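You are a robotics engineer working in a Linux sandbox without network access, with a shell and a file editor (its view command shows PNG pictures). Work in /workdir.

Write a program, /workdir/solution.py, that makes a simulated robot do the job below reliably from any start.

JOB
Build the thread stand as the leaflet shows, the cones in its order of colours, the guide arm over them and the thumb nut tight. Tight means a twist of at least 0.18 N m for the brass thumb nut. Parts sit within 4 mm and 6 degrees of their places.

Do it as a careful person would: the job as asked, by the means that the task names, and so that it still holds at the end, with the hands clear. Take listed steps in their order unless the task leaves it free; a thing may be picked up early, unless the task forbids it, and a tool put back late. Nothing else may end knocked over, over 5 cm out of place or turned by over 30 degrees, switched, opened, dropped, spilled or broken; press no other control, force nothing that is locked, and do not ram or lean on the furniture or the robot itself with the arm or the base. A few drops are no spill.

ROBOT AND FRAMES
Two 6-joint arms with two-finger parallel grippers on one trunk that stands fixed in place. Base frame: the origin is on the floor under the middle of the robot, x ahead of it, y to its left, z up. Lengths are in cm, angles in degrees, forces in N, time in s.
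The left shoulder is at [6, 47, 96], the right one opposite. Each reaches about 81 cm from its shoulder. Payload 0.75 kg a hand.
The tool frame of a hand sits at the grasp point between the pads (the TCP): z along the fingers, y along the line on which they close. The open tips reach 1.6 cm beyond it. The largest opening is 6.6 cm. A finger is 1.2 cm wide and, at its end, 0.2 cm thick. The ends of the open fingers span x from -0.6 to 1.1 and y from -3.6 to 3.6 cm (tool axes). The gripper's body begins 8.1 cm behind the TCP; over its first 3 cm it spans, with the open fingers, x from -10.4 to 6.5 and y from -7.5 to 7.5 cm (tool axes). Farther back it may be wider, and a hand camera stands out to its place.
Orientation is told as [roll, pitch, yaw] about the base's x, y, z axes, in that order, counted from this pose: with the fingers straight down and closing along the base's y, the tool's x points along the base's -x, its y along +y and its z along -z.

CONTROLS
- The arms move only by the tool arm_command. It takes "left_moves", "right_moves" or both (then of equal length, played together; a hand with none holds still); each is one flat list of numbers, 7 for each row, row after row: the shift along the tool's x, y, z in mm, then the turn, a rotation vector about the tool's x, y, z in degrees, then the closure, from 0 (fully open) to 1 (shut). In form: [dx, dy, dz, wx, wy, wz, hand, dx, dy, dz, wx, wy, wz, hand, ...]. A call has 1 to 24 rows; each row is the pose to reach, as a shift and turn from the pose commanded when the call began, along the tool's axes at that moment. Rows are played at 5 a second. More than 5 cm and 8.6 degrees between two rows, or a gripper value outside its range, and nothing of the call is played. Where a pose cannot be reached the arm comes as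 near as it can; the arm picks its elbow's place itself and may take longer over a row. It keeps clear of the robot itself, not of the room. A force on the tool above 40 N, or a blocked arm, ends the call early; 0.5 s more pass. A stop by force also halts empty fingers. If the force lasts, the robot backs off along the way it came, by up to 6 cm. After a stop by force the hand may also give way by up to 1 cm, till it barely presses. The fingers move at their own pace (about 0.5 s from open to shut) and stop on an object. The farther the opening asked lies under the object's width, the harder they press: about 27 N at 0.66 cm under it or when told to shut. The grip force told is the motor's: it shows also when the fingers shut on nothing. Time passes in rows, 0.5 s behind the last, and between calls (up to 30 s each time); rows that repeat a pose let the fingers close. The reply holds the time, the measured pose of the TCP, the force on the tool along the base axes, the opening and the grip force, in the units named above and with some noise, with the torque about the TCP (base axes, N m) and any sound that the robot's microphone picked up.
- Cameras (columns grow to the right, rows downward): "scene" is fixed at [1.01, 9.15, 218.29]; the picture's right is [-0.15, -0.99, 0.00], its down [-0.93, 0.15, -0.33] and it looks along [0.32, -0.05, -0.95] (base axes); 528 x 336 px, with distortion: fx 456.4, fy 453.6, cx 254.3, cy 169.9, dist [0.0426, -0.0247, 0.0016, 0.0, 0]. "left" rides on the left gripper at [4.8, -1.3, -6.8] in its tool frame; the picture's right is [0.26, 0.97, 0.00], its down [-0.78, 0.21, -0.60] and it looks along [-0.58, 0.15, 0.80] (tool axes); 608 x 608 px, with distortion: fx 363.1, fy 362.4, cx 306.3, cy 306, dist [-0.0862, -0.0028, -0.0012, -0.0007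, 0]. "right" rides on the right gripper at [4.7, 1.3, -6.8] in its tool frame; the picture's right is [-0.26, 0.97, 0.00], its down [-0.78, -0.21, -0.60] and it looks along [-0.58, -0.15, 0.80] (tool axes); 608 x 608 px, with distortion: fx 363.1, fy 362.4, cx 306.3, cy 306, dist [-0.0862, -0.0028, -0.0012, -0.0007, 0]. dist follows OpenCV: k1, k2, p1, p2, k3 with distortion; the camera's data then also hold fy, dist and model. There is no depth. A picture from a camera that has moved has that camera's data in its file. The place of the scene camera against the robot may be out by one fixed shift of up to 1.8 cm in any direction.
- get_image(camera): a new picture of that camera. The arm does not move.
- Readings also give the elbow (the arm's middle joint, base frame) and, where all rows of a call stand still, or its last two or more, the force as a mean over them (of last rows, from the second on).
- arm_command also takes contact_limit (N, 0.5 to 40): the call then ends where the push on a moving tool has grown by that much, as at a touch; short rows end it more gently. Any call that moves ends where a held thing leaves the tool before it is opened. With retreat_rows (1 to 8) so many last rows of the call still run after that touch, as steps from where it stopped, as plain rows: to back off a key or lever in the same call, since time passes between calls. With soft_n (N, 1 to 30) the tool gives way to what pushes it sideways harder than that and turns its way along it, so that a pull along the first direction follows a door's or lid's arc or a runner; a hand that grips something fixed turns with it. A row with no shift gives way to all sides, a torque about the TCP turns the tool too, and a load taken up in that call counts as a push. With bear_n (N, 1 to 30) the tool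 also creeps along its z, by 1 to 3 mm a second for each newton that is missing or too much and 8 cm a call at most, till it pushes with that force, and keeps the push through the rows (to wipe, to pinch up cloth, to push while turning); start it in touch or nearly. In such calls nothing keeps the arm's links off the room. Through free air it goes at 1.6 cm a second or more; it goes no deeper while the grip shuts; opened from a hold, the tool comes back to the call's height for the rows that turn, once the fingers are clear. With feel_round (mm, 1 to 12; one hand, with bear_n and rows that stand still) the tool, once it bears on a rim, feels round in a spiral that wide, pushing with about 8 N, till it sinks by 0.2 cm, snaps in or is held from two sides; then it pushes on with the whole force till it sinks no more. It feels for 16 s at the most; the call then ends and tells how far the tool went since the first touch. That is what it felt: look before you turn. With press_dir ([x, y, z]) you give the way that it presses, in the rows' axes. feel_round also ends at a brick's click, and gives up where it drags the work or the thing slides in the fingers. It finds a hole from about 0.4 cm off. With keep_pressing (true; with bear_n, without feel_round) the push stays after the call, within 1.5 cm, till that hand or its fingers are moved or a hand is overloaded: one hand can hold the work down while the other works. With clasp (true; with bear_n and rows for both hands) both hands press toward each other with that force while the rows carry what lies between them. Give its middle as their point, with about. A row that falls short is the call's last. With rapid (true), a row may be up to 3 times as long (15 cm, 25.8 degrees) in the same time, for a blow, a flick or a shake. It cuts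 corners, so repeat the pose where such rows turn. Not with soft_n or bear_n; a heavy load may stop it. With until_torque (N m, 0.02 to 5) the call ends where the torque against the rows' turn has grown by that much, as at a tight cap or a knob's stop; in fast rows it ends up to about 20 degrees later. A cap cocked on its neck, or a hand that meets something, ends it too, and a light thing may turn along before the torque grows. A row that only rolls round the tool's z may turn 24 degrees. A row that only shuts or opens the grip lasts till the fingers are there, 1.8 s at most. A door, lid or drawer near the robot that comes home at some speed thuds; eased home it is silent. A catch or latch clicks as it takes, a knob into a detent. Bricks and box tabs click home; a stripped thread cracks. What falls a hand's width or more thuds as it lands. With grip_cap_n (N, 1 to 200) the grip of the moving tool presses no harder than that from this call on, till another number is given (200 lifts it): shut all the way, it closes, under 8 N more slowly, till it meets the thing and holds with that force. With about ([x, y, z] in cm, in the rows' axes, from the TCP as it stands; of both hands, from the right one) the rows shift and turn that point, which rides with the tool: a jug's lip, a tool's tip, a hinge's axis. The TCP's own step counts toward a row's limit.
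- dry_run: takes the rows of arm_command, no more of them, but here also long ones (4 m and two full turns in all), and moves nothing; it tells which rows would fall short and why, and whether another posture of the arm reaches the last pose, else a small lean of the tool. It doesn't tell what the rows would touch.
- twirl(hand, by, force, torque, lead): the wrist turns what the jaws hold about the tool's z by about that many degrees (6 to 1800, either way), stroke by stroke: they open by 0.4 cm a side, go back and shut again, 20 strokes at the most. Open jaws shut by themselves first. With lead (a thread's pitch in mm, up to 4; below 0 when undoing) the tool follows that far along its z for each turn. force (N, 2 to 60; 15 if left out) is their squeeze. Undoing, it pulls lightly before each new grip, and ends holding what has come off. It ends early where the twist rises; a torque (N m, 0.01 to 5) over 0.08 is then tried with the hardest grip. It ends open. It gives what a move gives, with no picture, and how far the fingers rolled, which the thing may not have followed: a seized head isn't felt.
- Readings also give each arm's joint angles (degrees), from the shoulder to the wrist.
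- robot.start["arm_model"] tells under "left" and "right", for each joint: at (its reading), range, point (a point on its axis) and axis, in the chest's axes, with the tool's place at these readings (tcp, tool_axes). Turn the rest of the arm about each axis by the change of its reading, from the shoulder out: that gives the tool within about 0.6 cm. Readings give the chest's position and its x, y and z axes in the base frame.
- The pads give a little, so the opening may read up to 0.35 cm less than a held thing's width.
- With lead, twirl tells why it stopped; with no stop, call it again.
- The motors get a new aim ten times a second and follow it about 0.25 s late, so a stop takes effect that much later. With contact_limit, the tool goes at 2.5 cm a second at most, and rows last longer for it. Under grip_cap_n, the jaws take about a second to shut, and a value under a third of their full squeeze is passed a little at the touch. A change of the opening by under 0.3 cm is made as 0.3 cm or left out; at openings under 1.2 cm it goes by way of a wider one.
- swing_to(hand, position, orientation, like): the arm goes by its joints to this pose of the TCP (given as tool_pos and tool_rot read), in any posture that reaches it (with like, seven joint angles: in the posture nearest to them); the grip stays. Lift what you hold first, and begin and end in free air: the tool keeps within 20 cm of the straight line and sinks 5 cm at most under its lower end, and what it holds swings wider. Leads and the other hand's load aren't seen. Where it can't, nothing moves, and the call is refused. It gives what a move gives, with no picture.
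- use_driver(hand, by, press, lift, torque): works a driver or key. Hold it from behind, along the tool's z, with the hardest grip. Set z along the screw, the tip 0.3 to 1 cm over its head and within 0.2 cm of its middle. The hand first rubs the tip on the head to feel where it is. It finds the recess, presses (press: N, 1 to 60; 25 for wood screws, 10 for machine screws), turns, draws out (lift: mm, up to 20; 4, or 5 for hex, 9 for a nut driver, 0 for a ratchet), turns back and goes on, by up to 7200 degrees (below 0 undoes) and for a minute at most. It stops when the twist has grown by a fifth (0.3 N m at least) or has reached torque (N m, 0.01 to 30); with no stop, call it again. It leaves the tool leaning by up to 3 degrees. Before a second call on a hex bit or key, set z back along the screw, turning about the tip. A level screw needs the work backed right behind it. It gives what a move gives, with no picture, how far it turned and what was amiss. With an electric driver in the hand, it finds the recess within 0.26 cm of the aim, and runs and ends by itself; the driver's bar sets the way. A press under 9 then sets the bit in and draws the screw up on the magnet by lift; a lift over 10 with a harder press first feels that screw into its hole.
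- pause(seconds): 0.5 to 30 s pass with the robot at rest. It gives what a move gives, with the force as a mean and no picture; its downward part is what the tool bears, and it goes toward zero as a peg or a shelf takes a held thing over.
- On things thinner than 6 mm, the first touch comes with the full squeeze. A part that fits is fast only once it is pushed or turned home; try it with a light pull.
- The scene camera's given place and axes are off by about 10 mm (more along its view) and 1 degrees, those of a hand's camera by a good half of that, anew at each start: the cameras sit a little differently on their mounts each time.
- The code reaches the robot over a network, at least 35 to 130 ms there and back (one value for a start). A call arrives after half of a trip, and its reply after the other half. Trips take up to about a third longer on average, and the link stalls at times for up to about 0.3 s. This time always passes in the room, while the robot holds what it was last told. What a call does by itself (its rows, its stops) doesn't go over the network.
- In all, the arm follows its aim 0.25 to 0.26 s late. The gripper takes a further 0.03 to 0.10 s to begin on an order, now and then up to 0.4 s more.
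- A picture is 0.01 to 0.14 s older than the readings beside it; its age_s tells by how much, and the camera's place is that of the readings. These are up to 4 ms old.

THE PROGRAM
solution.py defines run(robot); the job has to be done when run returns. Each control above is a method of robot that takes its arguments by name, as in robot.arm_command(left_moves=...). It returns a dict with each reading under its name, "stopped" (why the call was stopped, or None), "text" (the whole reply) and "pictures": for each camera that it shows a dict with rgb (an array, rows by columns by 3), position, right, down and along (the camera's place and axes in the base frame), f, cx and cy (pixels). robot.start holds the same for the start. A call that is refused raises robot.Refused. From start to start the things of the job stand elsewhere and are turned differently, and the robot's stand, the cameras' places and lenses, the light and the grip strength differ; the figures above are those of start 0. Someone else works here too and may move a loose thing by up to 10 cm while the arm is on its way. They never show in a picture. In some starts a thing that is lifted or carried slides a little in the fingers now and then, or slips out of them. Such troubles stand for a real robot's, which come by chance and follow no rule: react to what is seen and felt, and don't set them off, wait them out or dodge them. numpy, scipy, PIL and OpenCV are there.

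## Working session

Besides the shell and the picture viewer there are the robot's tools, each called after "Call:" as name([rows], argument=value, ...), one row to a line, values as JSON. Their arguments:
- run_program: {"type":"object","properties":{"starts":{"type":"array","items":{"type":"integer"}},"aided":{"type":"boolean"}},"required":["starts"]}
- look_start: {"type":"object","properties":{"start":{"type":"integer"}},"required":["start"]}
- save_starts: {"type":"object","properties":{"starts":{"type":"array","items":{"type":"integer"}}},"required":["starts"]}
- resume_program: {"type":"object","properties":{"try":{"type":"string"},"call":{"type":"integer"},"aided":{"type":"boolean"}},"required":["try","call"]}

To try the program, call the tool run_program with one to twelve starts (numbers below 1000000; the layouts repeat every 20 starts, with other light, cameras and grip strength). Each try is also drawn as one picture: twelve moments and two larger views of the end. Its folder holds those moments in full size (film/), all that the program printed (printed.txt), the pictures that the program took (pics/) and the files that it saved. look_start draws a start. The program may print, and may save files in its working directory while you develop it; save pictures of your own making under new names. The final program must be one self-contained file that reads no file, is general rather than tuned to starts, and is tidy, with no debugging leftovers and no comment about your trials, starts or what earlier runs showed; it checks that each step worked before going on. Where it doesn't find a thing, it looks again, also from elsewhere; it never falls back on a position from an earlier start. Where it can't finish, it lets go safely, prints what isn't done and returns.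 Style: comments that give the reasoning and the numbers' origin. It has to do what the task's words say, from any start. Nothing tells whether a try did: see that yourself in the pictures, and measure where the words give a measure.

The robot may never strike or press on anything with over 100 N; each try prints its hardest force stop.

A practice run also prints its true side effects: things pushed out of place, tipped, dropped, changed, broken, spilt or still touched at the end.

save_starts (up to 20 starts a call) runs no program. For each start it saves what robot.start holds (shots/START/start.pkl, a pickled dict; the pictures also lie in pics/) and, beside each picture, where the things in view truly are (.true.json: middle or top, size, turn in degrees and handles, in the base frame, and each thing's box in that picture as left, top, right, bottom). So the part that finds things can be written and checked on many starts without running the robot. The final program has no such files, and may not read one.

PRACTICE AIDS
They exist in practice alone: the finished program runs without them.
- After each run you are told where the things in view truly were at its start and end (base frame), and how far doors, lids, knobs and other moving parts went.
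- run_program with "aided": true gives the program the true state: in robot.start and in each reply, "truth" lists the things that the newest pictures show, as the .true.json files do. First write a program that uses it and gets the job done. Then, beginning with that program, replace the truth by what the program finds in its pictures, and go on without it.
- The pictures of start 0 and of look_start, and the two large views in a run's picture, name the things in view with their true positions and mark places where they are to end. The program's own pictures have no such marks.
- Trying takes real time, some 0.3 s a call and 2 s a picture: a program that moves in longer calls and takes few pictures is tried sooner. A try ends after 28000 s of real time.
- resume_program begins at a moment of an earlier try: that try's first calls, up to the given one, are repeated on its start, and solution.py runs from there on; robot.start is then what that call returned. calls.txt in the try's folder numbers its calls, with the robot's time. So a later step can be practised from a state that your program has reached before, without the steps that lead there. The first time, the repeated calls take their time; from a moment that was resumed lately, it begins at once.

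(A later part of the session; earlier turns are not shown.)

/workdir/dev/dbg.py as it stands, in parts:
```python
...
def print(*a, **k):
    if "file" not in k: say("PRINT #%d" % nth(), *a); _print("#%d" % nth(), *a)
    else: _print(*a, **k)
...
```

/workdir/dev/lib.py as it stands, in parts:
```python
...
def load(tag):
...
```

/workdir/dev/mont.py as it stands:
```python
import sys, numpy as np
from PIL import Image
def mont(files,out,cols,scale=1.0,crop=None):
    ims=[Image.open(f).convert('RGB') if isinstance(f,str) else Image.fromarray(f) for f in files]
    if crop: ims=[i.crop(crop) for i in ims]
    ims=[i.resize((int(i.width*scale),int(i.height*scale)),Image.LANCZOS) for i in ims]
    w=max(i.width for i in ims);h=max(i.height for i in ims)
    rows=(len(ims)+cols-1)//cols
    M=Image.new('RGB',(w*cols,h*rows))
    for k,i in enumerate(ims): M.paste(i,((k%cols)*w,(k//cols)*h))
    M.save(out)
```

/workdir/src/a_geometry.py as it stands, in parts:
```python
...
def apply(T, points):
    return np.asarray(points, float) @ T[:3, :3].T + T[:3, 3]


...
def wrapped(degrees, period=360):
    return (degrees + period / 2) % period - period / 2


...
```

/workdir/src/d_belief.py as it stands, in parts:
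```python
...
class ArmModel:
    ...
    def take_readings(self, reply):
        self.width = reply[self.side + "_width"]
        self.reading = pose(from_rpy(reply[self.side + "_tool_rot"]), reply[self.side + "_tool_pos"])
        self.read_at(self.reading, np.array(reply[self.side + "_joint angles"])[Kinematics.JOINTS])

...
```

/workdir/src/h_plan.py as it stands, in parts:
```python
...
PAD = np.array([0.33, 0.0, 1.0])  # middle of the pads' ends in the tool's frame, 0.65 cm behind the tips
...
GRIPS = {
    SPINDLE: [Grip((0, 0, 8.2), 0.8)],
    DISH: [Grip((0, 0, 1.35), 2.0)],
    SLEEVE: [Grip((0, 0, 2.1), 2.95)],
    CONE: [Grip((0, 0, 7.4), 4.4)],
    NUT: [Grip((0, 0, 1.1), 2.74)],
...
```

```bash
cd /workdir; export OMP_NUM_THREADS=1 OPENBLAS_NUM_THREADS=1; cat > dev/t6.py <<'EOF'
import glob,pickle,sys,os,re
import numpy as np
np.set_printoptions(precision=2,suppress=True,linewidth=200)
d=glob.glob('/workdir/runs/'+sys.argv[1])[0]; a,b=int(sys.argv[2]),int(sys.argv[3])
log=[l for l in pickle.load(open(d+'/log.pkl','rb')) if 'refused' not in l[2]]
side=re.findall(r'SPANNER (\w+)',open(d+'/dbg.txt').read())[-1]
for i in range(a,b):
    n,k,r=log[i]
    T={t['name']:t for t in r.get('truth') or []}
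    f=lambda nm: (str(T[nm]['centre'])+' %.0f'%T[nm]['yaw']) if nm in T else '-'
    mv=k.get(side+'_moves')
    print(i,n[:5],len(mv)//7 if mv else '', r.get(side+'_tool_pos'), r.get(side+'_tool_rot'), 'F',r.get(side+'_wrist_force'),'w',r.get(side+'_width'),'| N',f('brass thumb nut'),'G',f('thread guide arm'),'M %s'%(T['square mast']['yaw'] if 'square mast' in T else '-'))
print(T.get('thread guide arm'))
EOF
python dev/t6.py 028_start114 672 688; python dev/t6.py 028_start116 822 845;  python dev/t6.py 028_start106 938 966
```

```text
672 arm_c 20 [49.95, 5.12, 97.79] [-1.2, -24.3, 14.9] F [-10.2, 12.8, -3.4] w 4.23 | N [50.3, 5.0, 96.9] 33 G [47.6, 5.0, 94.8] -91 M -1.0
673 get_i  None None F None w None | N [50.3, 5.0, 96.9] 33 G [47.6, 5.0, 94.8] -91 M -1.0
674 arm_c 3 [49.87, 5.12, 98.86] [-2.3, -24.7, 15.4] F [11.0, -15.1, 2.3] w 4.23 | N [50.3, 5.0, 96.9] 33 G [47.6, 5.0, 94.8] -91 M -1.0
675 arm_c 3 [50.03, 5.2, 97.03] [-0.2, -23.8, 14.1] F [-11.2, 12.1, -3.2] w 4.23 | N [50.3, 5.0, 96.9] 33 G [47.6, 5.0, 94.8] -91 M -1.0
676 arm_c 3 [50.09, 5.22, 97.01] [-0.3, -23.8, 14.1] F [0.0, -1.6, 4.4] w 2.64 | N [50.4, 5.0, 96.9] 33 G [47.6, 5.0, 94.8] -91 M -1.0
677 arm_c 4 [49.94, 5.46, 97.15] [-1.5, -24.5, 0.9] F [12.1, -14.0, 1.5] w 2.64 | N [50.3, 5.1, 96.9] 19 G [47.6, 5.1, 94.8] -91 M -1.0
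678 arm_c 4 [50.03, 5.57, 97.3] [-2.7, -25.4, -12.9] F [11.1, -12.0, 0.9] w 2.64 | N [50.4, 5.1, 96.9] 4 G [47.6, 5.2, 94.8] -92 M -2.0
679 arm_c 4 [50.22, 5.56, 97.55] [-4.1, -26.5, -26.4] F [10.4, -9.4, -2.0] w 2.67 | N [50.4, 5.0, 96.9] -12 G [47.7, 5.4, 94.9] -97 M -3.0
680 arm_c 4 [50.34, 5.59, 97.86] [-3.8, -28.2, -41.5] F [11.3, -9.7, 0.8] w 2.64 | N [50.3, 5.2, 96.9] -29 G [47.6, 5.4, 94.9] -95 M -1.0
681 arm_c 5 [50.53, 5.46, 98.07] [-3.3, -29.3, -56.9] F [-10.4, 8.1, -5.5] w 2.64 | N [50.4, 5.0, 96.9] -44 G [47.7, 5.3, 94.9] -96 M -2.0
682 arm_c 4 [50.51, 5.5, 98.28] [-2.5, -30.4, -72.3] F [-11.5, 8.3, -6.0] w 2.64 | N [50.3, 5.1, 96.9] -58 G [47.6, 5.4, 94.9] -95 M -1.0
683 arm_c 3 [50.45, 5.61, 98.25] [-2.8, -30.5, -69.8] F [13.7, -10.2, 1.3] w 2.64 | N [50.3, 5.2, 96.9] -56 G [47.6, 5.3, 94.9] -93 M 1.0
684 arm_c 3 [50.38, 5.58, 98.45] [-2.8, -30.7, -69.4] F [12.4, -9.0, 1.3] w 4.23 | N [50.2, 4.9, 96.9] -57 G [47.5, 5.0, 94.8] -90 M 0.0
685 arm_c 10 [50.23, 5.53, 98.19] [-3.2, -25.8, -12.9] F [-8.6, 10.6, -3.7] w 4.23 | N [50.2, 4.9, 96.9] -57 G [47.5, 5.0, 94.8] -90 M 0.0
686 get_i  None None F None w None | N [50.2, 4.9, 96.9] -57 G [47.5, 5.0, 94.8] -90 M 0.0
687 arm_c 2 [49.7, 5.71, 97.17] [-2.2, -24.5, -13.3] F [3.0, -3.5, 2.7] w 4.23 | N [50.2, 4.9, 96.9] -57 G [47.5, 5.0, 94.8] -90 M 0.0
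{'name': 'thread guide arm', 'centre': [47.5, 5.0, 94.8], 'size': [21.4, 7.9, 1.8], 'yaw': -90.0, 'tilt': 3, 'foot_top_z': [93.7, 95.9]}
822 arm_c 3 [50.55, 5.36, 97.77] [1.0, -34.2, -109.5] F [-1.6, 0.1, 0.3] w 4.27 | N [50.4, 5.0, 96.5] -52 G [47.6, 5.0, 94.9] -91 M -1.0
823 arm_c 20 [50.25, 5.15, 97.9] [4.4, -36.5, 15.7] F [-10.3, 14.2, -4.2] w 4.27 | N [50.4, 5.0, 96.5] -52 G [47.6, 5.0, 94.9] -91 M -1.0
824 get_i  None None F None w None | N [50.4, 5.0, 96.5] -52 G [47.6, 5.0, 94.9] -91 M -1.0
825 arm_c 2 [50.28, 5.21, 97.74] [4.3, -36.4, 16.5] F [-11.0, 14.5, -4.7] w 4.27 | N [50.4, 5.0, 96.5] -52 G [47.6, 5.0, 94.9] -91 M -1.0
826 arm_c 2 [50.23, 5.18, 97.71] [4.4, -36.4, 16.3] F [1.6, -2.6, 3.0] w 4.27 | N [50.4, 5.0, 96.5] -52 G [47.6, 5.0, 94.9] -91 M -1.0
827 arm_c 3 [50.22, 5.11, 97.66] [4.6, -36.3, 15.8] F [-10.5, 15.4, -0.3] w 2.65 | N [50.3, 5.0, 96.7] -52 G [47.6, 4.9, 95.0] -88 M 1.0
828 arm_c 4 [50.39, 5.25, 97.37] [4.8, -35.9, 2.0] F [11.6, -14.9, -0.4] w 2.63 | N [50.5, 5.0, 96.5] -66 G [47.8, 5.1, 94.9] -92 M -2.0
829 arm_c 3 [50.44, 5.38, 97.24] [4.7, -35.3, -12.2] F [11.3, -12.7, -0.3] w 2.63 | N [50.5, 5.0, 96.5] -80 G [47.8, 5.1, 94.9] -92 M -3.0
830 arm_c 3 [50.5, 5.42, 97.15] [4.0, -34.6, -25.7] F [8.8, -11.3, -0.6] w 2.65 | N [50.6, 5.0, 96.5] -94 G [47.8, 5.2, 94.9] -96 M -3.0
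831 arm_c 3 [50.54, 5.4, 97.06] [2.5, -33.9, -38.1] F [8.8, -10.9, -0.7] w 2.66 | N [50.6, 5.0, 96.5] -109 G [47.9, 5.5, 94.9] -101 M -4.0
832 arm_c 2 [50.31, 5.41, 97.1] [3.3, -34.1, -35.6] F [7.8, -7.5, -0.7] w 2.66 | N [50.3, 5.0, 96.5] -106 G [47.6, 5.4, 94.9] -98 M -2.0
833 arm_c 3 [50.29, 5.47, 97.16] [3.9, -34.0, -36.1] F [6.0, -4.6, -1.8] w 4.26 | N [50.2, 5.0, 96.5] -105 G [47.5, 5.3, 94.9] -96 M 0.0
834 arm_c 6 [50.27, 5.39, 97.73] [4.6, -35.8, -12.7] F [-8.7, 10.9, -2.9] w 4.26 | N [50.2, 5.0, 96.5] -105 G [47.5, 5.3, 94.9] -96 M 0.0
835 get_i  None None F None w None | N [50.2, 5.0, 96.5] -105 G [47.5, 5.3, 94.9] -96 M 0.0
836 arm_c 2 [50.2, 5.36, 97.54] [4.9, -35.5, -12.8] F [-4.4, 6.6, 0.0] w 4.26 | N [50.2, 5.0, 96.5] -105 G [47.5, 5.3, 94.9] -96 M 0.0
837 arm_c 3 [50.19, 5.34, 97.53] [5.0, -35.3, -12.7] F [-5.2, 6.2, 0.6] w 2.67 | N [50.2, 5.0, 96.5] -104 G [47.5, 5.3, 94.9] -96 M 0.0
838 arm_c 4 [50.47, 5.41, 97.39] [4.0, -34.9, -25.3] F [9.8, -12.0, 0.1] w 2.67 | N [50.5, 5.0, 96.5] -108 G [47.8, 5.5, 94.9] -100 M -3.0
839 arm_c 4 [50.48, 5.43, 97.24] [3.7, -34.2, -40.1] F [9.1, -9.3, -0.8] w 2.63 | N [50.5, 5.0, 96.5] -114 G [47.8, 5.5, 94.9] -99 M -3.0
840 arm_c 4 [50.36, 5.43, 97.19] [2.8, -33.9, -53.7] F [1.3, -0.9, 0.9] w 2.63 | N [50.4, 5.0, 96.5] -128 G [47.7, 5.5, 94.9] -99 M -3.0
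841 arm_c 3 [50.23, 5.55, 97.21] [2.0, -33.7, -67.7] F [-8.6, 7.0, 0.2] w 2.63 | N [50.3, 5.2, 96.5] -141 G [47.6, 5.6, 94.9] -98 M -2.0
842 arm_c 3 [50.14, 5.43, 97.26] [2.6, -33.7, -66.0] F [12.7, -9.2, -0.3] w 2.63 | N [50.2, 5.0, 96.6] -139 G [47.5, 5.3, 94.9] -96 M 0.0
843 arm_c 3 [50.03, 5.31, 97.6] [2.5, -34.1, -65.4] F [6.6, -5.6, -2.2] w 4.23 | N [50.2, 5.0, 96.5] -139 G [47.5, 5.3, 94.9] -96 M 0.0
844 arm_c 10 [50.17, 5.51, 97.74] [4.8, -35.3, -12.6] F [-7.8, 11.1, -2.8] w 4.23 | N [50.2, 5.0, 96.5] -139 G [47.5, 5.3, 94.9] -96 M 0.0
{'name': 'thread guide arm', 'centre': [47.5, 5.3, 94.9], 'size': [21.4, 7.9, 1.8], 'yaw': -96.0, 'tilt': 1, 'foot_top_z': [93.9, 95.8]}
938 arm_c 3 [55.53, 5.4, 97.36] [0.7, -41.3, -93.6] F [-8.7, 3.9, -0.8] w 4.23 | N [55.5, 5.0, 96.5] 135 G [52.7, 5.1, 94.9] -93 M -92.0
939 arm_c 20 [55.03, 4.68, 97.78] [2.6, -44.3, 10.0] F [-9.8, 14.5, -2.8] w 4.23 | N [55.4, 5.0, 96.5] 135 G [52.7, 5.1, 94.9] -92 M -92.0
940 get_i  None None F None w None | N [55.4, 5.0, 96.5] 135 G [52.7, 5.1, 94.9] -92 M -92.0
941 arm_c 2 [55.1, 4.73, 97.79] [2.6, -44.3, 10.4] F [-3.2, 4.8, 0.1] w 4.23 | N [55.4, 5.0, 96.5] 135 G [52.7, 5.1, 94.9] -92 M -92.0
942 arm_c 3 [55.13, 4.72, 97.79] [2.6, -44.3, 10.5] F [-2.1, 2.2, 2.8] w 2.7 | N [55.5, 5.0, 96.5] 135 G [52.7, 5.0, 94.9] -92 M -92.0
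943 arm_c 5 [55.13, 4.88, 97.71] [2.8, -43.8, -3.0] F [11.2, -13.3, 1.5] w 2.7 | N [55.5, 5.0, 96.5] 122 G [52.8, 5.1, 94.9] -93 M -93.0
944 arm_c 3 [55.14, 4.94, 97.6] [3.2, -43.3, -16.6] F [9.7, -12.2, 1.4] w 2.7 | N [55.5, 5.0, 96.5] 109 G [52.8, 5.1, 94.9] -93 M -92.0
945 arm_c 3 [55.15, 5.01, 97.46] [3.2, -42.8, -29.5] F [9.0, -10.3, 0.9] w 2.7 | N [55.5, 4.9, 96.5] 96 G [52.8, 5.2, 94.9] -95 M -92.0
946 arm_c 3 [55.1, 5.2, 97.35] [2.7, -42.2, -43.0] F [8.8, -8.5, -0.5] w 2.7 | N [55.5, 5.0, 96.5] 83 G [52.8, 5.3, 94.9] -96 M -93.0
947 arm_c 4 [55.2, 5.22, 97.3] [2.1, -41.7, -55.6] F [-7.9, 4.7, 0.3] w 2.7 | N [55.5, 5.0, 96.5] 70 G [52.8, 5.3, 94.9] -97 M -93.0
948 arm_c 3 [55.23, 5.3, 97.23] [1.6, -41.6, -68.2] F [-12.0, 6.2, -0.3] w 2.7 | N [55.5, 5.0, 96.5] 59 G [52.8, 5.3, 94.9] -97 M -93.0
949 arm_c 3 [55.36, 5.32, 97.21] [0.8, -41.1, -80.7] F [-13.7, 7.0, -0.3] w 2.64 | N [55.5, 5.0, 96.5] 55 G [52.7, 5.4, 94.9] -97 M -93.0
950 arm_c 3 [55.52, 5.4, 97.22] [0.0, -41.0, -92.5] F [-15.7, 8.7, 0.7] w 2.64 | N [55.5, 5.0, 96.5] 45 G [52.7, 5.4, 94.9] -97 M -93.0
951 arm_c 3 [55.39, 5.3, 97.19] [0.5, -41.4, -90.7] F [17.3, -8.7, 3.5] w 2.64 | N [55.4, 4.9, 96.5] 48 G [52.7, 5.2, 94.9] -95 M -91.0
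952 arm_c 3 [55.38, 5.3, 97.16] [0.7, -41.1, -90.7] F [9.2, -3.7, -1.7] w 4.23 | N [55.3, 5.0, 96.5] 48 G [52.6, 5.2, 94.9] -95 M -91.0
953 arm_c 14 [55.15, 4.74, 97.8] [2.6, -43.5, -16.6] F [-8.0, 9.1, -1.4] w 4.23 | N [55.3, 5.0, 96.5] 48 G [52.6, 5.2, 94.9] -95 M -91.0
954 get_i  None None F None w None | N [55.3, 5.0, 96.5] 48 G [52.6, 5.2, 94.9] -95 M -91.0
955 arm_c 3 [54.91, 5.03, 97.3] [3.5, -42.7, -17.0] F [10.3, -11.8, -0.3] w 4.23 | N [55.3, 5.0, 96.5] 48 G [52.6, 5.2, 94.9] -95 M -91.0
956 arm_c 2 [54.93, 4.99, 97.28] [3.4, -42.9, -17.0] F [9.3, -10.8, 0.4] w 4.23 | N [55.3, 5.0, 96.5] 48 G [52.6, 5.2, 94.9] -95 M -91.0
957 arm_c 3 [54.9, 5.03, 97.29] [3.2, -43.1, -16.7] F [10.3, -11.1, 0.1] w 2.7 | N [55.3, 5.0, 96.5] 48 G [52.6, 5.2, 94.9] -95 M -91.0
958 arm_c 3 [55.05, 5.12, 97.18] [2.4, -42.5, -29.0] F [11.8, -10.9, 0.3] w 2.67 | N [55.4, 5.0, 96.5] 45 G [52.7, 5.4, 94.9] -97 M -93.0
959 arm_c 3 [55.06, 5.21, 97.22] [1.3, -42.3, -40.8] F [12.6, -10.9, 0.8] w 2.7 | N [55.4, 5.1, 96.5] 40 G [52.7, 5.5, 94.9] -100 M -94.0
960 arm_c 4 [55.11, 5.29, 97.29] [2.0, -41.8, -55.0] F [-9.8, 6.5, -4.4] w 2.67 | N [55.4, 5.0, 96.5] 26 G [52.7, 5.5, 94.9] -99 M -93.0
961 arm_c 3 [55.22, 5.35, 97.22] [1.6, -41.4, -67.8] F [-9.8, 5.3, -3.9] w 2.64 | N [55.5, 5.0, 96.5] 13 G [52.7, 5.5, 94.9] -99 M -93.0
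962 arm_c 3 [55.19, 5.38, 97.21] [1.6, -41.4, -65.8] F [13.5, -8.1, 2.0] w 2.64 | N [55.4, 5.1, 96.5] 15 G [52.7, 5.4, 94.9] -97 M -91.0
963 arm_c 3 [55.06, 5.46, 96.76] [1.5, -41.1, -65.3] F [5.9, -3.4, -1.6] w 4.26 | N [55.2, 5.1, 96.5] 16 G [52.5, 5.4, 94.9] -96 M -90.0
964 arm_c 11 [55.0, 4.89, 97.88] [2.6, -43.5, -16.3] F [-5.9, 7.4, 0.0] w 4.26 | N [55.2, 5.1, 96.5] 16 G [52.5, 5.4, 94.9] -96 M -90.0
965 get_i  None None F None w None | N [55.2, 5.1, 96.5] 16 G [52.5, 5.4, 94.9] -96 M -90.0
{'name': 'thread guide arm', 'centre': [52.5, 5.4, 94.9], 'size': [21.4, 7.9, 1.8], 'yaw': -96.0, 'tilt': 1, 'foot_top_z': [93.8, 95.9]}
```

```bash
cd /workdir; cat dev/lib.py; cat dev/r1.py | head -40; cat src/a_geometry.py
```

```text
import glob,pickle,os,sys,time,json
from PIL import Image
SRC=sorted(glob.glob('/workdir/src/*.py'))
for _f in SRC: exec(compile(open(_f).read(),_f,'exec'))
from mont import mont
np.set_printoptions(precision=2,suppress=True,linewidth=170)
def rundir(tag): return sorted(glob.glob(f'/workdir/runs/{tag}'+('' if 'start' in tag else '*')))[0]
def load(tag):
    d=rundir(tag); log=pickle.load(open(d+'/log.pkl','rb'))
    files=sorted(glob.glob(d+'/pics/*.png'),key=lambda f:int(os.path.basename(f).split('_')[0]))
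    files=[f for f in files if not os.path.basename(f).startswith('000')]; k=0
    for c in log[0][2].get('pictures',{}): log[0][2]['pictures'][c]['file']=f'{d}/pics/000_{c}.png'
    for name,kw,r in log[1:]:
        for c,p in (r.get('pictures') or {}).items():
            if k<len(files): p['file']=files[k]
            k+=1
    return log
def withrgb(p):
    p=dict(p); p['rgb']=np.array(Image.open(p['file']).convert('RGB')); return p
def overlay(shot,scale=1,crop=None,extra=()):
    im=cv2.resize(shot.view.rgb.astype(np.uint8),None,fx=scale,fy=scale,interpolation=cv2.INTER_CUBIC)
    for t,f in shot.fits.items():
        if not hasattr(f,'edges'): continue
        ok=t in shot.seen or t=='fingers'
        for p,s in zip(f.edges.motion(f.place)[0],f.edges.support):
            cv2.circle(im,tuple(np.round(((p+.5)*scale-.5)*8).astype(int)),6,((0,255,0) if s>.4 else (255,0,0)) if ok else (0,120,255),-1,cv2.LINE_AA,3)
    for P,c in extra:
        for p in shot.pixels(P): cv2.circle(im,tuple(np.round(((p+.5)*scale-.5)*8).astype(int)),6,c,-1,cv2.LINE_AA,3)
    im=im[::-1,::-1]
    if crop: im=im[int(crop[1]*scale):int(crop[3]*scale),int(crop[0]*scale):int(crop[2]*scale)]
    return np.ascontiguousarray(im)
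NAMES={'spindle':SPINDLE,'cone dish':DISH,'tapered sleeve':SLEEVE,'overlock cone':CONE,'square mast':MAST,'brass thumb nut':NUT,'thread guide arm':GUIDE,'thread stand leaflet':LEAFLET}
def truth_places(truth):
    out=[]
    for t in truth:
        if t['name'] not in NAMES: continue
        k=NAMES[t['name']]; c=np.array(t['centre'][:2]+[t['foot_top_z'][0]-74]); R=np.eye(3)
        if k is GUIDE: R=rz(t['yaw']+90); c=c+R@[2.75,0,0]
        if k is LEAFLET: R=rz(t['yaw']+90); c=c-R@[9.65,0,0]
        out.append((k,pose(R,c)))
        if k is MAST: out+=[(BASE,pose(None,c+[-5.5,34.5,-.6])),(RACK,pose(None,c+[0,7,-.6]))]
    return out
from lib import *
class _U(pickle.Unpickler):
    def persistent_load(self,p): return None if p[0]=='robot' else GRIPS[globals()[p[1]]][p[2]] if p[0]=='grip' else globals()[p[1]]
job,arm,w,a,k,seat,n=_U(open('/workdir/runs/027_start53/snap/497.pkl','rb')).load()
room=job.room_for(arm); load=outline_points(arm.load); dense=apply(arm.load.place,arm.load.kind.shape.points)
A=np.array([39.6,34.1,87.3,-11.5,78.9,151.0]); B=np.array([42,38,45,14.8,86.3,-47.2])
mast=Room(job.scene,[t for t in job.scene.things if t.kind is not MAST],surroundings=False)
for lag in (0,0.03,0.06,0.1,-0.05):
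    out=[]
    for s in np.arange(0.6,1.1,0.025):
        q=A+(B-A)*min(s,1); q[5]=A[5]+(B-A)[5]*min(s-lag,1)
        T=arm.true_pose(q); out.append((room.gap(arm,q,arm.width,load), mast.distances(np.c_[apply(T,dense),np.zeros(len(dense))]).min()))
    print(lag,np.round(np.array(out).T,1),sep='\n')
import itertools
import math

import cv2
import numpy as np
from scipy.spatial.transform import Rotation

# ---------------------------------------------------------------------------------------------
# Geometry. Lengths are in cm. A pose is a 4 x 4 matrix; a twist is [shift, turn in radians].
# ---------------------------------------------------------------------------------------------

UP = np.array([0.0, 0.0, 1.0])
FINGERS_DOWN = np.diag([-1.0, 1.0, -1.0])
DEG = math.pi / 180


def unit(v):
    v = np.asarray(v, float)
    return v / np.linalg.norm(v, axis=-1, keepdims=True)


def rot(vector):
    return cv2.Rodrigues(np.asarray(vector, float))[0]


def rotvec(R):
    return Rotation.from_matrix(R).as_rotvec()


def rz(degrees):
    return rot(UP * degrees * DEG)


def pose(R=None, p=(0, 0, 0)):
    T = np.eye(4)
    if R is not None:
        T[:3, :3] = R
    T[:3, 3] = p
    return T


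def inv(T):
    return pose(T[:3, :3].T, -T[:3, :3].T @ T[:3, 3])


def apply(T, points):
    return np.asarray(points, float) @ T[:3, :3].T + T[:3, 3]


def nudged(T, twist):
    return pose(rot(twist[3:]) @ T[:3, :3], T[:3, 3] + twist[:3])


def twist_between(A, B):
    return np.r_[B[:3, 3] - A[:3, 3], rotvec(B[:3, :3] @ A[:3, :3].T)]


def raised(T, height):
    return pose(T[:3, :3], T[:3, 3] + UP * height)


def carried(twists, lever):
    """The same twists (one a column), told about a point `lever` farther on."""
    return np.vstack([twists[:3] + np.cross(twists[3:].T, lever).T, twists[3:]])


def both_ways(R):
    return np.kron(np.eye(2), R)


def angle(a, b):
    return math.degrees(math.acos(np.clip(unit(a) @ unit(b), -1, 1)))


def bearing(v):
    return math.degrees(math.atan2(v[1], v[0]))


def wrapped(degrees, period=360):
    return (degrees + period / 2) % period - period / 2


def spread(shift, turn):
    """Covariance of a twist from its standard deviations in cm and degrees."""
    return np.diag(np.r_[np.broadcast_to(shift, 3), np.broadcast_to(turn, 3) * DEG] ** 2)


def grip_axes(heading, tilt):
    """Tool axes with level jaws, the fingers `tilt` degrees from straight down toward `heading`.

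    The hand camera is then under the fingers, where it sees a held part's foot and the seat below."""
    return rz(heading) @ rot([0, -tilt * DEG, 0]) @ FINGERS_DOWN


def to_rpy(R):
    return Rotation.from_matrix(R @ FINGERS_DOWN).as_euler("xyz", degrees=True)


def from_rpy(rpy):
    return Rotation.from_euler("xyz", rpy, degrees=True).as_matrix() @ FINGERS_DOWN


class Kinematics:
    """An arm as robot.start describes it: yaw, shoulder, elbow and a wrist of three crossing axes."""
    JOINTS = [0, 1, 3, 4, 5, 6]  # the third of the seven readings has no range

    def __init__(self, start, side):
        model = start["arm_model"][side]
        chest = pose(np.array(start["chest axes"], float).T, start["chest position"])
        self.points = apply(chest, np.array(model["point"])[self.JOINTS])
        self.axes = unit(np.array(model["axis"])[self.JOINTS] @ chest[:3, :3].T)
        self.range = np.array(model["range"], float)[self.JOINTS]
        u, _, vt = np.linalg.svd(np.array(model["tool_axes"]).T)
        self.tool = chest @ pose(u @ vt, model["tcp"])
        self.tool, self.points, self.axes = self.chain(-np.array(model["at"], float)[self.JOINTS])
        self.shoulder = self.points[1]
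        upper, fore = self.points[2] - self.points[1], self.points[4] - self.points[2]
        self.upper, self.fore = np.linalg.norm(upper), np.linalg.norm(fore)
        self.upper_lean = math.atan2(upper[0], upper[2])
        self.hand = np.linalg.norm(self.tool[:3, 3] - self.points[4])
        self.signs = np.sign(self.axes[[0, 3, 5], 2])

    def chain(self, q):
        """The tool's pose, and a point on each joint's axis with that axis."""
        R, p, points, axes = np.eye(3), np.zeros(3), np.empty((6, 3)), np.empty((6, 3))
        for j in range(6):
            points[j], axes[j] = R @ self.points[j] + p, R @ self.axes[j]
            R = R @ rot(self.axes[j] * q[j] * DEG)
            p = points[j] - R @ self.points[j]
        return pose(R, p) @ self.tool, points, axes

    def forward(self, q):
        return self.chain(q)[0]

    def jacobian(self, q):
        """The tool's twist for one degree of each joint."""
        T, points, axes = self.chain(q)
        return np.vstack([np.cross(axes, T[:3, 3] - points).T, axes.T]) * DEG

    def inverse(self, T):
        """Joint angles with the elbow up and the forearm rolled by 90 degrees at most, or None."""
        w = T[:3, 3] - self.hand * T[:3, 2] - self.shoulder
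        d = np.linalg.norm(w)
        if not 5 < d < self.upper + self.fore - 0.02:
            return None
        yaw, lean = math.atan2(w[1], w[0]), math.atan2(math.hypot(w[0], w[1]), w[2])
        shoulder = lean - math.acos((self.upper ** 2 + d * d - self.fore ** 2) / (2 * self.upper * d)) - self.upper_lean
        fore = lean + math.acos((self.fore ** 2 + d * d - self.upper ** 2) / (2 * self.fore * d))
        M = (rot(UP * yaw) @ rot([0, fore, 0])).T @ T[:3, :3] @ self.tool[:3, :3].T
        s = math.copysign(1, M[0, 2])
        wrist = math.atan2(s * M[1, 2], s * M[0, 2]), s * math.acos(np.clip(M[2, 2], -1, 1)), math.atan2(s * M[2, 1], -s * M[2, 0])
        return np.degrees([yaw * self.signs[0], shoulder, fore - shoulder,
                           wrist[0] * self.signs[1], wrist[1], wrist[2] * self.signs[2]])

    @staticmethod
    def nearest(q, like):
        """Of the wrist's two postures for the same pose, the one nearer to `like`."""
        flipped = np.r_[q[:3], wrapped(q[3] + 180), -q[4], wrapped(q[5] + 180)]
        return min((q, flipped), key=lambda c: np.abs(c - like).sum())

    def refined(self, q, T):
        """Joint readings are rounded to 0.1 degrees (1 mm at full reach); the tool's pose is finer."""
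        weights = np.r_[[1 / 0.01] * 3, [1 / (0.03 * DEG)] * 3]
        rows = np.vstack([self.jacobian(q) * weights[:, None], np.eye(6) / 0.05])
        misses = np.r_[twist_between(self.forward(q), T) * weights, np.zeros(6)]
        return q + np.linalg.lstsq(rows, misses, rcond=None)[0]

    def levers(self, q):
        """Gravity's lever (m) about each joint, summed over the elbow, the wrist and the hand."""
        T, points, axes = self.chain(q)
        masses = np.array([points[2], points[4], points[4] + 8 * T[:3, 2]])
        arms = np.cross(masses[None] - points[:, None], -UP) @ axes[:, :, None]
        return (arms[..., 0] * (np.arange(6)[:, None] < [2, 3, 6])).sum(1) / 100


class Lens:
    def __init__(self, picture):
        self.f = np.array([picture["f"], picture.get("fy", picture["f"])], float)
        self.c = np.array([picture["cx"], picture["cy"]], float)
        self.dist = np.array(picture.get("dist", np.zeros(5)), float)

    def project(self, points):
        z = np.maximum(points[..., 2], 1e-3)
        x, y = np.clip(points[..., 0] / z, -9, 9), np.clip(points[..., 1] / z, -9, 9)
        k1, k2, p1, p2, k3 = self.dist
        r2 = np.minimum(x * x + y * y, 2.5)  # farther out the polynomial would fold points back into view
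        gain = 1 + r2 * (k1 + r2 * (k2 + r2 * k3))
        u = x * gain + 2 * p1 * x * y + p2 * (r2 + 2 * x * x)
        v = y * gain + p1 * (r2 + 2 * y * y) + 2 * p2 * x * y
        return np.stack([u, v], -1) * self.f + self.c


def camera_pose(picture):
    u, _, vt = np.linalg.svd(np.array([picture["right"], picture["down"], picture["along"]], float).T)
    return pose(u @ vt, picture["position"])
```

```bash
cd /workdir/dev; export OMP_NUM_THREADS=1 OPENBLAS_NUM_THREADS=1; cat > t7.py <<'EOF'
from lib import *
import re
class _U(pickle.Unpickler):
    def persistent_load(self,p): return None if p[0]=='robot' else GRIPS[globals()[p[1]]][p[2]] if p[0]=='grip' else globals()[p[1]]
for d in sorted(glob.glob('/workdir/runs/'+sys.argv[1])):
    log=[l for l in pickle.load(open(d+'/log.pkl','rb')) if 'refused' not in l[2]]
    txt=open(d+'/dbg.txt').read()
    side=re.findall(r'SPANNER (\w+)',txt)[-1]
    job,=_U(open(d+'/ck_tighten.pkl','rb')).load()
    arm=job.arms[side=='right']
    c0=int(re.findall(r'CHECKPOINT tighten call (\d+)',txt)[0])
    print(os.path.basename(d),re.findall(r'SPANNER.*',txt))
    row=[]
    for i in range(c0,len(log)):
        n,k,r=log[i]
        if side+'_width' not in r: continue
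        arm.take_readings(r)
        T={t['name']:t for t in r.get('truth') or []}
        if r[side+'_width']<3 and 'brass thumb nut' in T:
            g=T.get('thread guide arm'); m=T.get('square mast')
            rel=(g['yaw']+90-wrapped(m['yaw'],90)) if g and m else 0
            hub=20+1.8
            row.append('%.2f%s'%(apply(arm.tool,PAD)[2]-hub,'*' if rel<-2.5 else ' '))
            nut=T['brass thumb nut']['centre'][2]-74-.71-hub
        elif row: print('  ',i,'nut %.1f'%nut,' '.join(row)); row=[]
EOF
python t7.py 028_start106; python t7.py 028_start116 ; python t7.py 028_start103 | tail -22
```

```text
028_start106 ['SPANNER left 43 [ 12.09  -1.04 -14.16 -27.29 -40.41 -53.54 -66.66 -79.79 -92.91]']
   684 nut 0.6 1.62  1.58  1.58  1.56  1.57  1.60  1.60  1.62  1.61 
   697 nut 0.5 1.56  1.55  1.55  1.54  1.55  1.58  1.56  1.58  1.58 
   710 nut 0.5 1.57  1.56  1.55  1.55  1.56  1.59  1.60  1.59  1.60 
   724 nut 0.5 1.53  1.55  1.53  1.52  1.52  1.55  1.55  1.56  1.58 
   738 nut 0.5 1.65  1.64  1.66  1.64  1.63  1.67  1.66  1.67  1.68 
   751 nut 0.4 1.60  1.59  1.57  1.57  1.57  1.60  1.60  1.61  1.62 
   764 nut 0.4 1.54  1.51  1.50  1.50  1.51  1.54  1.52  1.51  1.54 
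   777 nut 0.4 1.51  1.47  1.49  1.48  1.46  1.51  1.48  1.51  1.51 
   790 nut 0.3 1.72  1.69  1.70  1.68  1.69  1.70  1.70  1.71  1.72 
   804 nut 0.3 1.08  1.07  1.08  1.05  1.07  1.08  1.10  1.10  1.11 
   817 nut 0.3 1.19  1.16  1.16  1.18  1.16  1.19  1.19  1.19  1.23 
   831 nut 0.2 1.12  1.10  1.10  1.09  1.11  1.12  1.12  1.14  1.13 
   845 nut 0.2 1.25  1.24  1.22  1.23  1.25  1.26  1.26  1.26  1.30 
   858 nut 0.2 1.20  1.17  1.17  1.16  1.16  1.19  1.18  1.20  1.22 
   871 nut 0.2 1.25  1.25  1.22  1.23  1.24  1.26  1.26  1.27  1.28 
   884 nut 0.1 1.24  1.22  1.23  1.24  1.24  1.24  1.24  1.26  1.26 
   897 nut 0.1 1.17  1.16  1.15  1.14  1.13  1.18  1.17  1.17  1.20 
   910 nut 0.1 1.20  1.19  1.20  1.21  1.20  1.22  1.22  1.22  1.24 
   924 nut -0.0 1.22  1.17  1.18  1.19  1.17  1.19  1.20  1.21  1.21 
   938 nut -0.0 1.17  1.11  1.10  1.10  1.09  1.10  1.10  1.12  1.13 
   952 nut -0.0 0.85  0.85  0.83  0.81* 0.82* 0.87* 0.87* 0.90* 0.94* 0.91*
   963 nut -0.0 0.52* 0.54* 0.69* 0.85* 0.86* 0.84*
   974 nut -0.0 0.24* 0.25* 0.66* 0.85* 0.87* 0.84*
   984 nut -0.0 1.05* 1.05* 1.02* 1.04* 1.06* 1.06*
028_start116 ['SPANNER left 36 [  19.47    5.47   -8.53  -22.53  -36.53  -50.53  -64.53  -78.53  -92.53 -106.53]']
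   595 nut 0.6 1.69  1.65  1.63  1.62  1.63  1.64  1.64  1.65  1.66  1.69 
   609 nut 0.5 1.66  1.58  1.59  1.59  1.58  1.60  1.62  1.59  1.57  1.61 
   623 nut 0.5 1.73  1.66  1.64  1.65  1.66  1.68  1.67  1.67  1.67  1.70 
   637 nut 0.7 1.36  1.32  1.32  1.32  1.29  1.31  1.32  1.32  1.32  1.57 
   651 nut 0.6 1.66  1.59  1.61  1.61  1.60  1.64  1.60  1.60  1.61  1.74 
   665 nut 0.4 1.71  1.66  1.64  1.65  1.63  1.67  1.64  1.64  1.67  1.66 
   679 nut 0.4 1.57  1.53  1.52  1.52  1.52  1.53  1.53  1.52  1.51  1.56 
   693 nut 0.3 1.62  1.55  1.57  1.55  1.55  1.57  1.56  1.56  1.56  1.59 
   707 nut 0.3 1.54  1.45  1.49  1.44  1.44  1.49  1.48  1.48  1.48  1.56 
   722 nut 0.3 1.44  1.38  1.34  1.35  1.32  1.38  1.38  1.36  1.36  1.36 
   736 nut 0.3 1.36  1.32  1.31  1.32  1.30  1.39  1.34  1.32  1.32  1.44 
   750 nut 0.2 1.30  1.25  1.26  1.24  1.23  1.25  1.27  1.25  1.26  1.28 
   764 nut 0.1 1.42  1.37  1.37  1.37  1.36  1.37  1.37  1.35  1.36  1.40 
   778 nut 0.1 1.14  1.09  1.08  1.08  1.07  1.15  1.16  1.13  1.08  1.12 
   793 nut 0.2 0.89  0.83  0.84  0.83  0.84  0.84  0.83* 0.85* 0.85  0.97 
   807 nut 0.1 1.15  1.09  1.08  1.10  1.07  1.08  1.10  1.10  1.10  1.13 
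   822 nut -0.0 1.40  1.37  1.38  1.35  1.33  1.35  1.36  1.34  1.35  1.36 
   833 nut -0.0 0.76  0.54  0.53  0.57* 0.60* 0.61*
   843 nut 0.1 0.82* 0.81* 0.78* 0.81* 0.83* 0.89*
   853 nut -0.0 1.09* 1.07* 1.09* 1.11* 1.12* 1.08*
   863 nut -0.0 1.04* 1.02* 1.05* 1.07* 1.06* 1.05*
   930 nut 0.2 1.43  1.42  1.42  1.40  1.42 
   940 nut 0.2 2.43  2.37  2.36  2.33  2.36 
   949 nut 0.2 1.53  1.53  1.50  1.50  1.52 
   958 nut 0.2 1.43  1.39  1.41  1.38  1.39 
   967 nut 0.2 1.53  1.47  1.46  1.46  1.47 
   976 nut 0.2 1.39  1.41  1.39  1.37  1.38 
   986 nut 0.2 0.95  0.92* 0.91* 0.94* 0.95 
   996 nut 0.1 1.33  1.19  1.19  1.17  1.17 
   1005 nut 0.1 1.34  1.35  1.33  1.30  1.32 
   1015 nut 0.1 1.62  1.58  1.58  1.56  1.58 
   1025 nut 0.1 1.89  1.22  1.20  1.20  1.20 
   1035 nut 0.1 2.05  2.01  2.00  1.98  2.00 
   1045 nut 0.1 1.43  1.20  1.17  1.16  1.17 
   1054 nut -0.0 1.16  1.16  1.16  1.11  1.13 
   1064 nut -0.0 1.75  1.72  1.69  1.68  1.67 
   1073 nut -0.0 1.07  1.07  1.06  1.03  1.05 
   1079 nut -0.0 2.33 
   1113 nut -0.0 1.67  1.65  1.64  1.60  1.61 
   1123 nut -0.0 1.24  1.18  1.20  1.18  1.18  1.21 
   1134 nut -0.0 1.34  0.98  0.96  0.96  0.97  0.97 
   1144 nut -0.0 1.09  1.09  1.04  1.02  1.03  1.07 
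   1154 nut -0.0 1.05  1.07  1.03  0.99  1.02  1.03 
```

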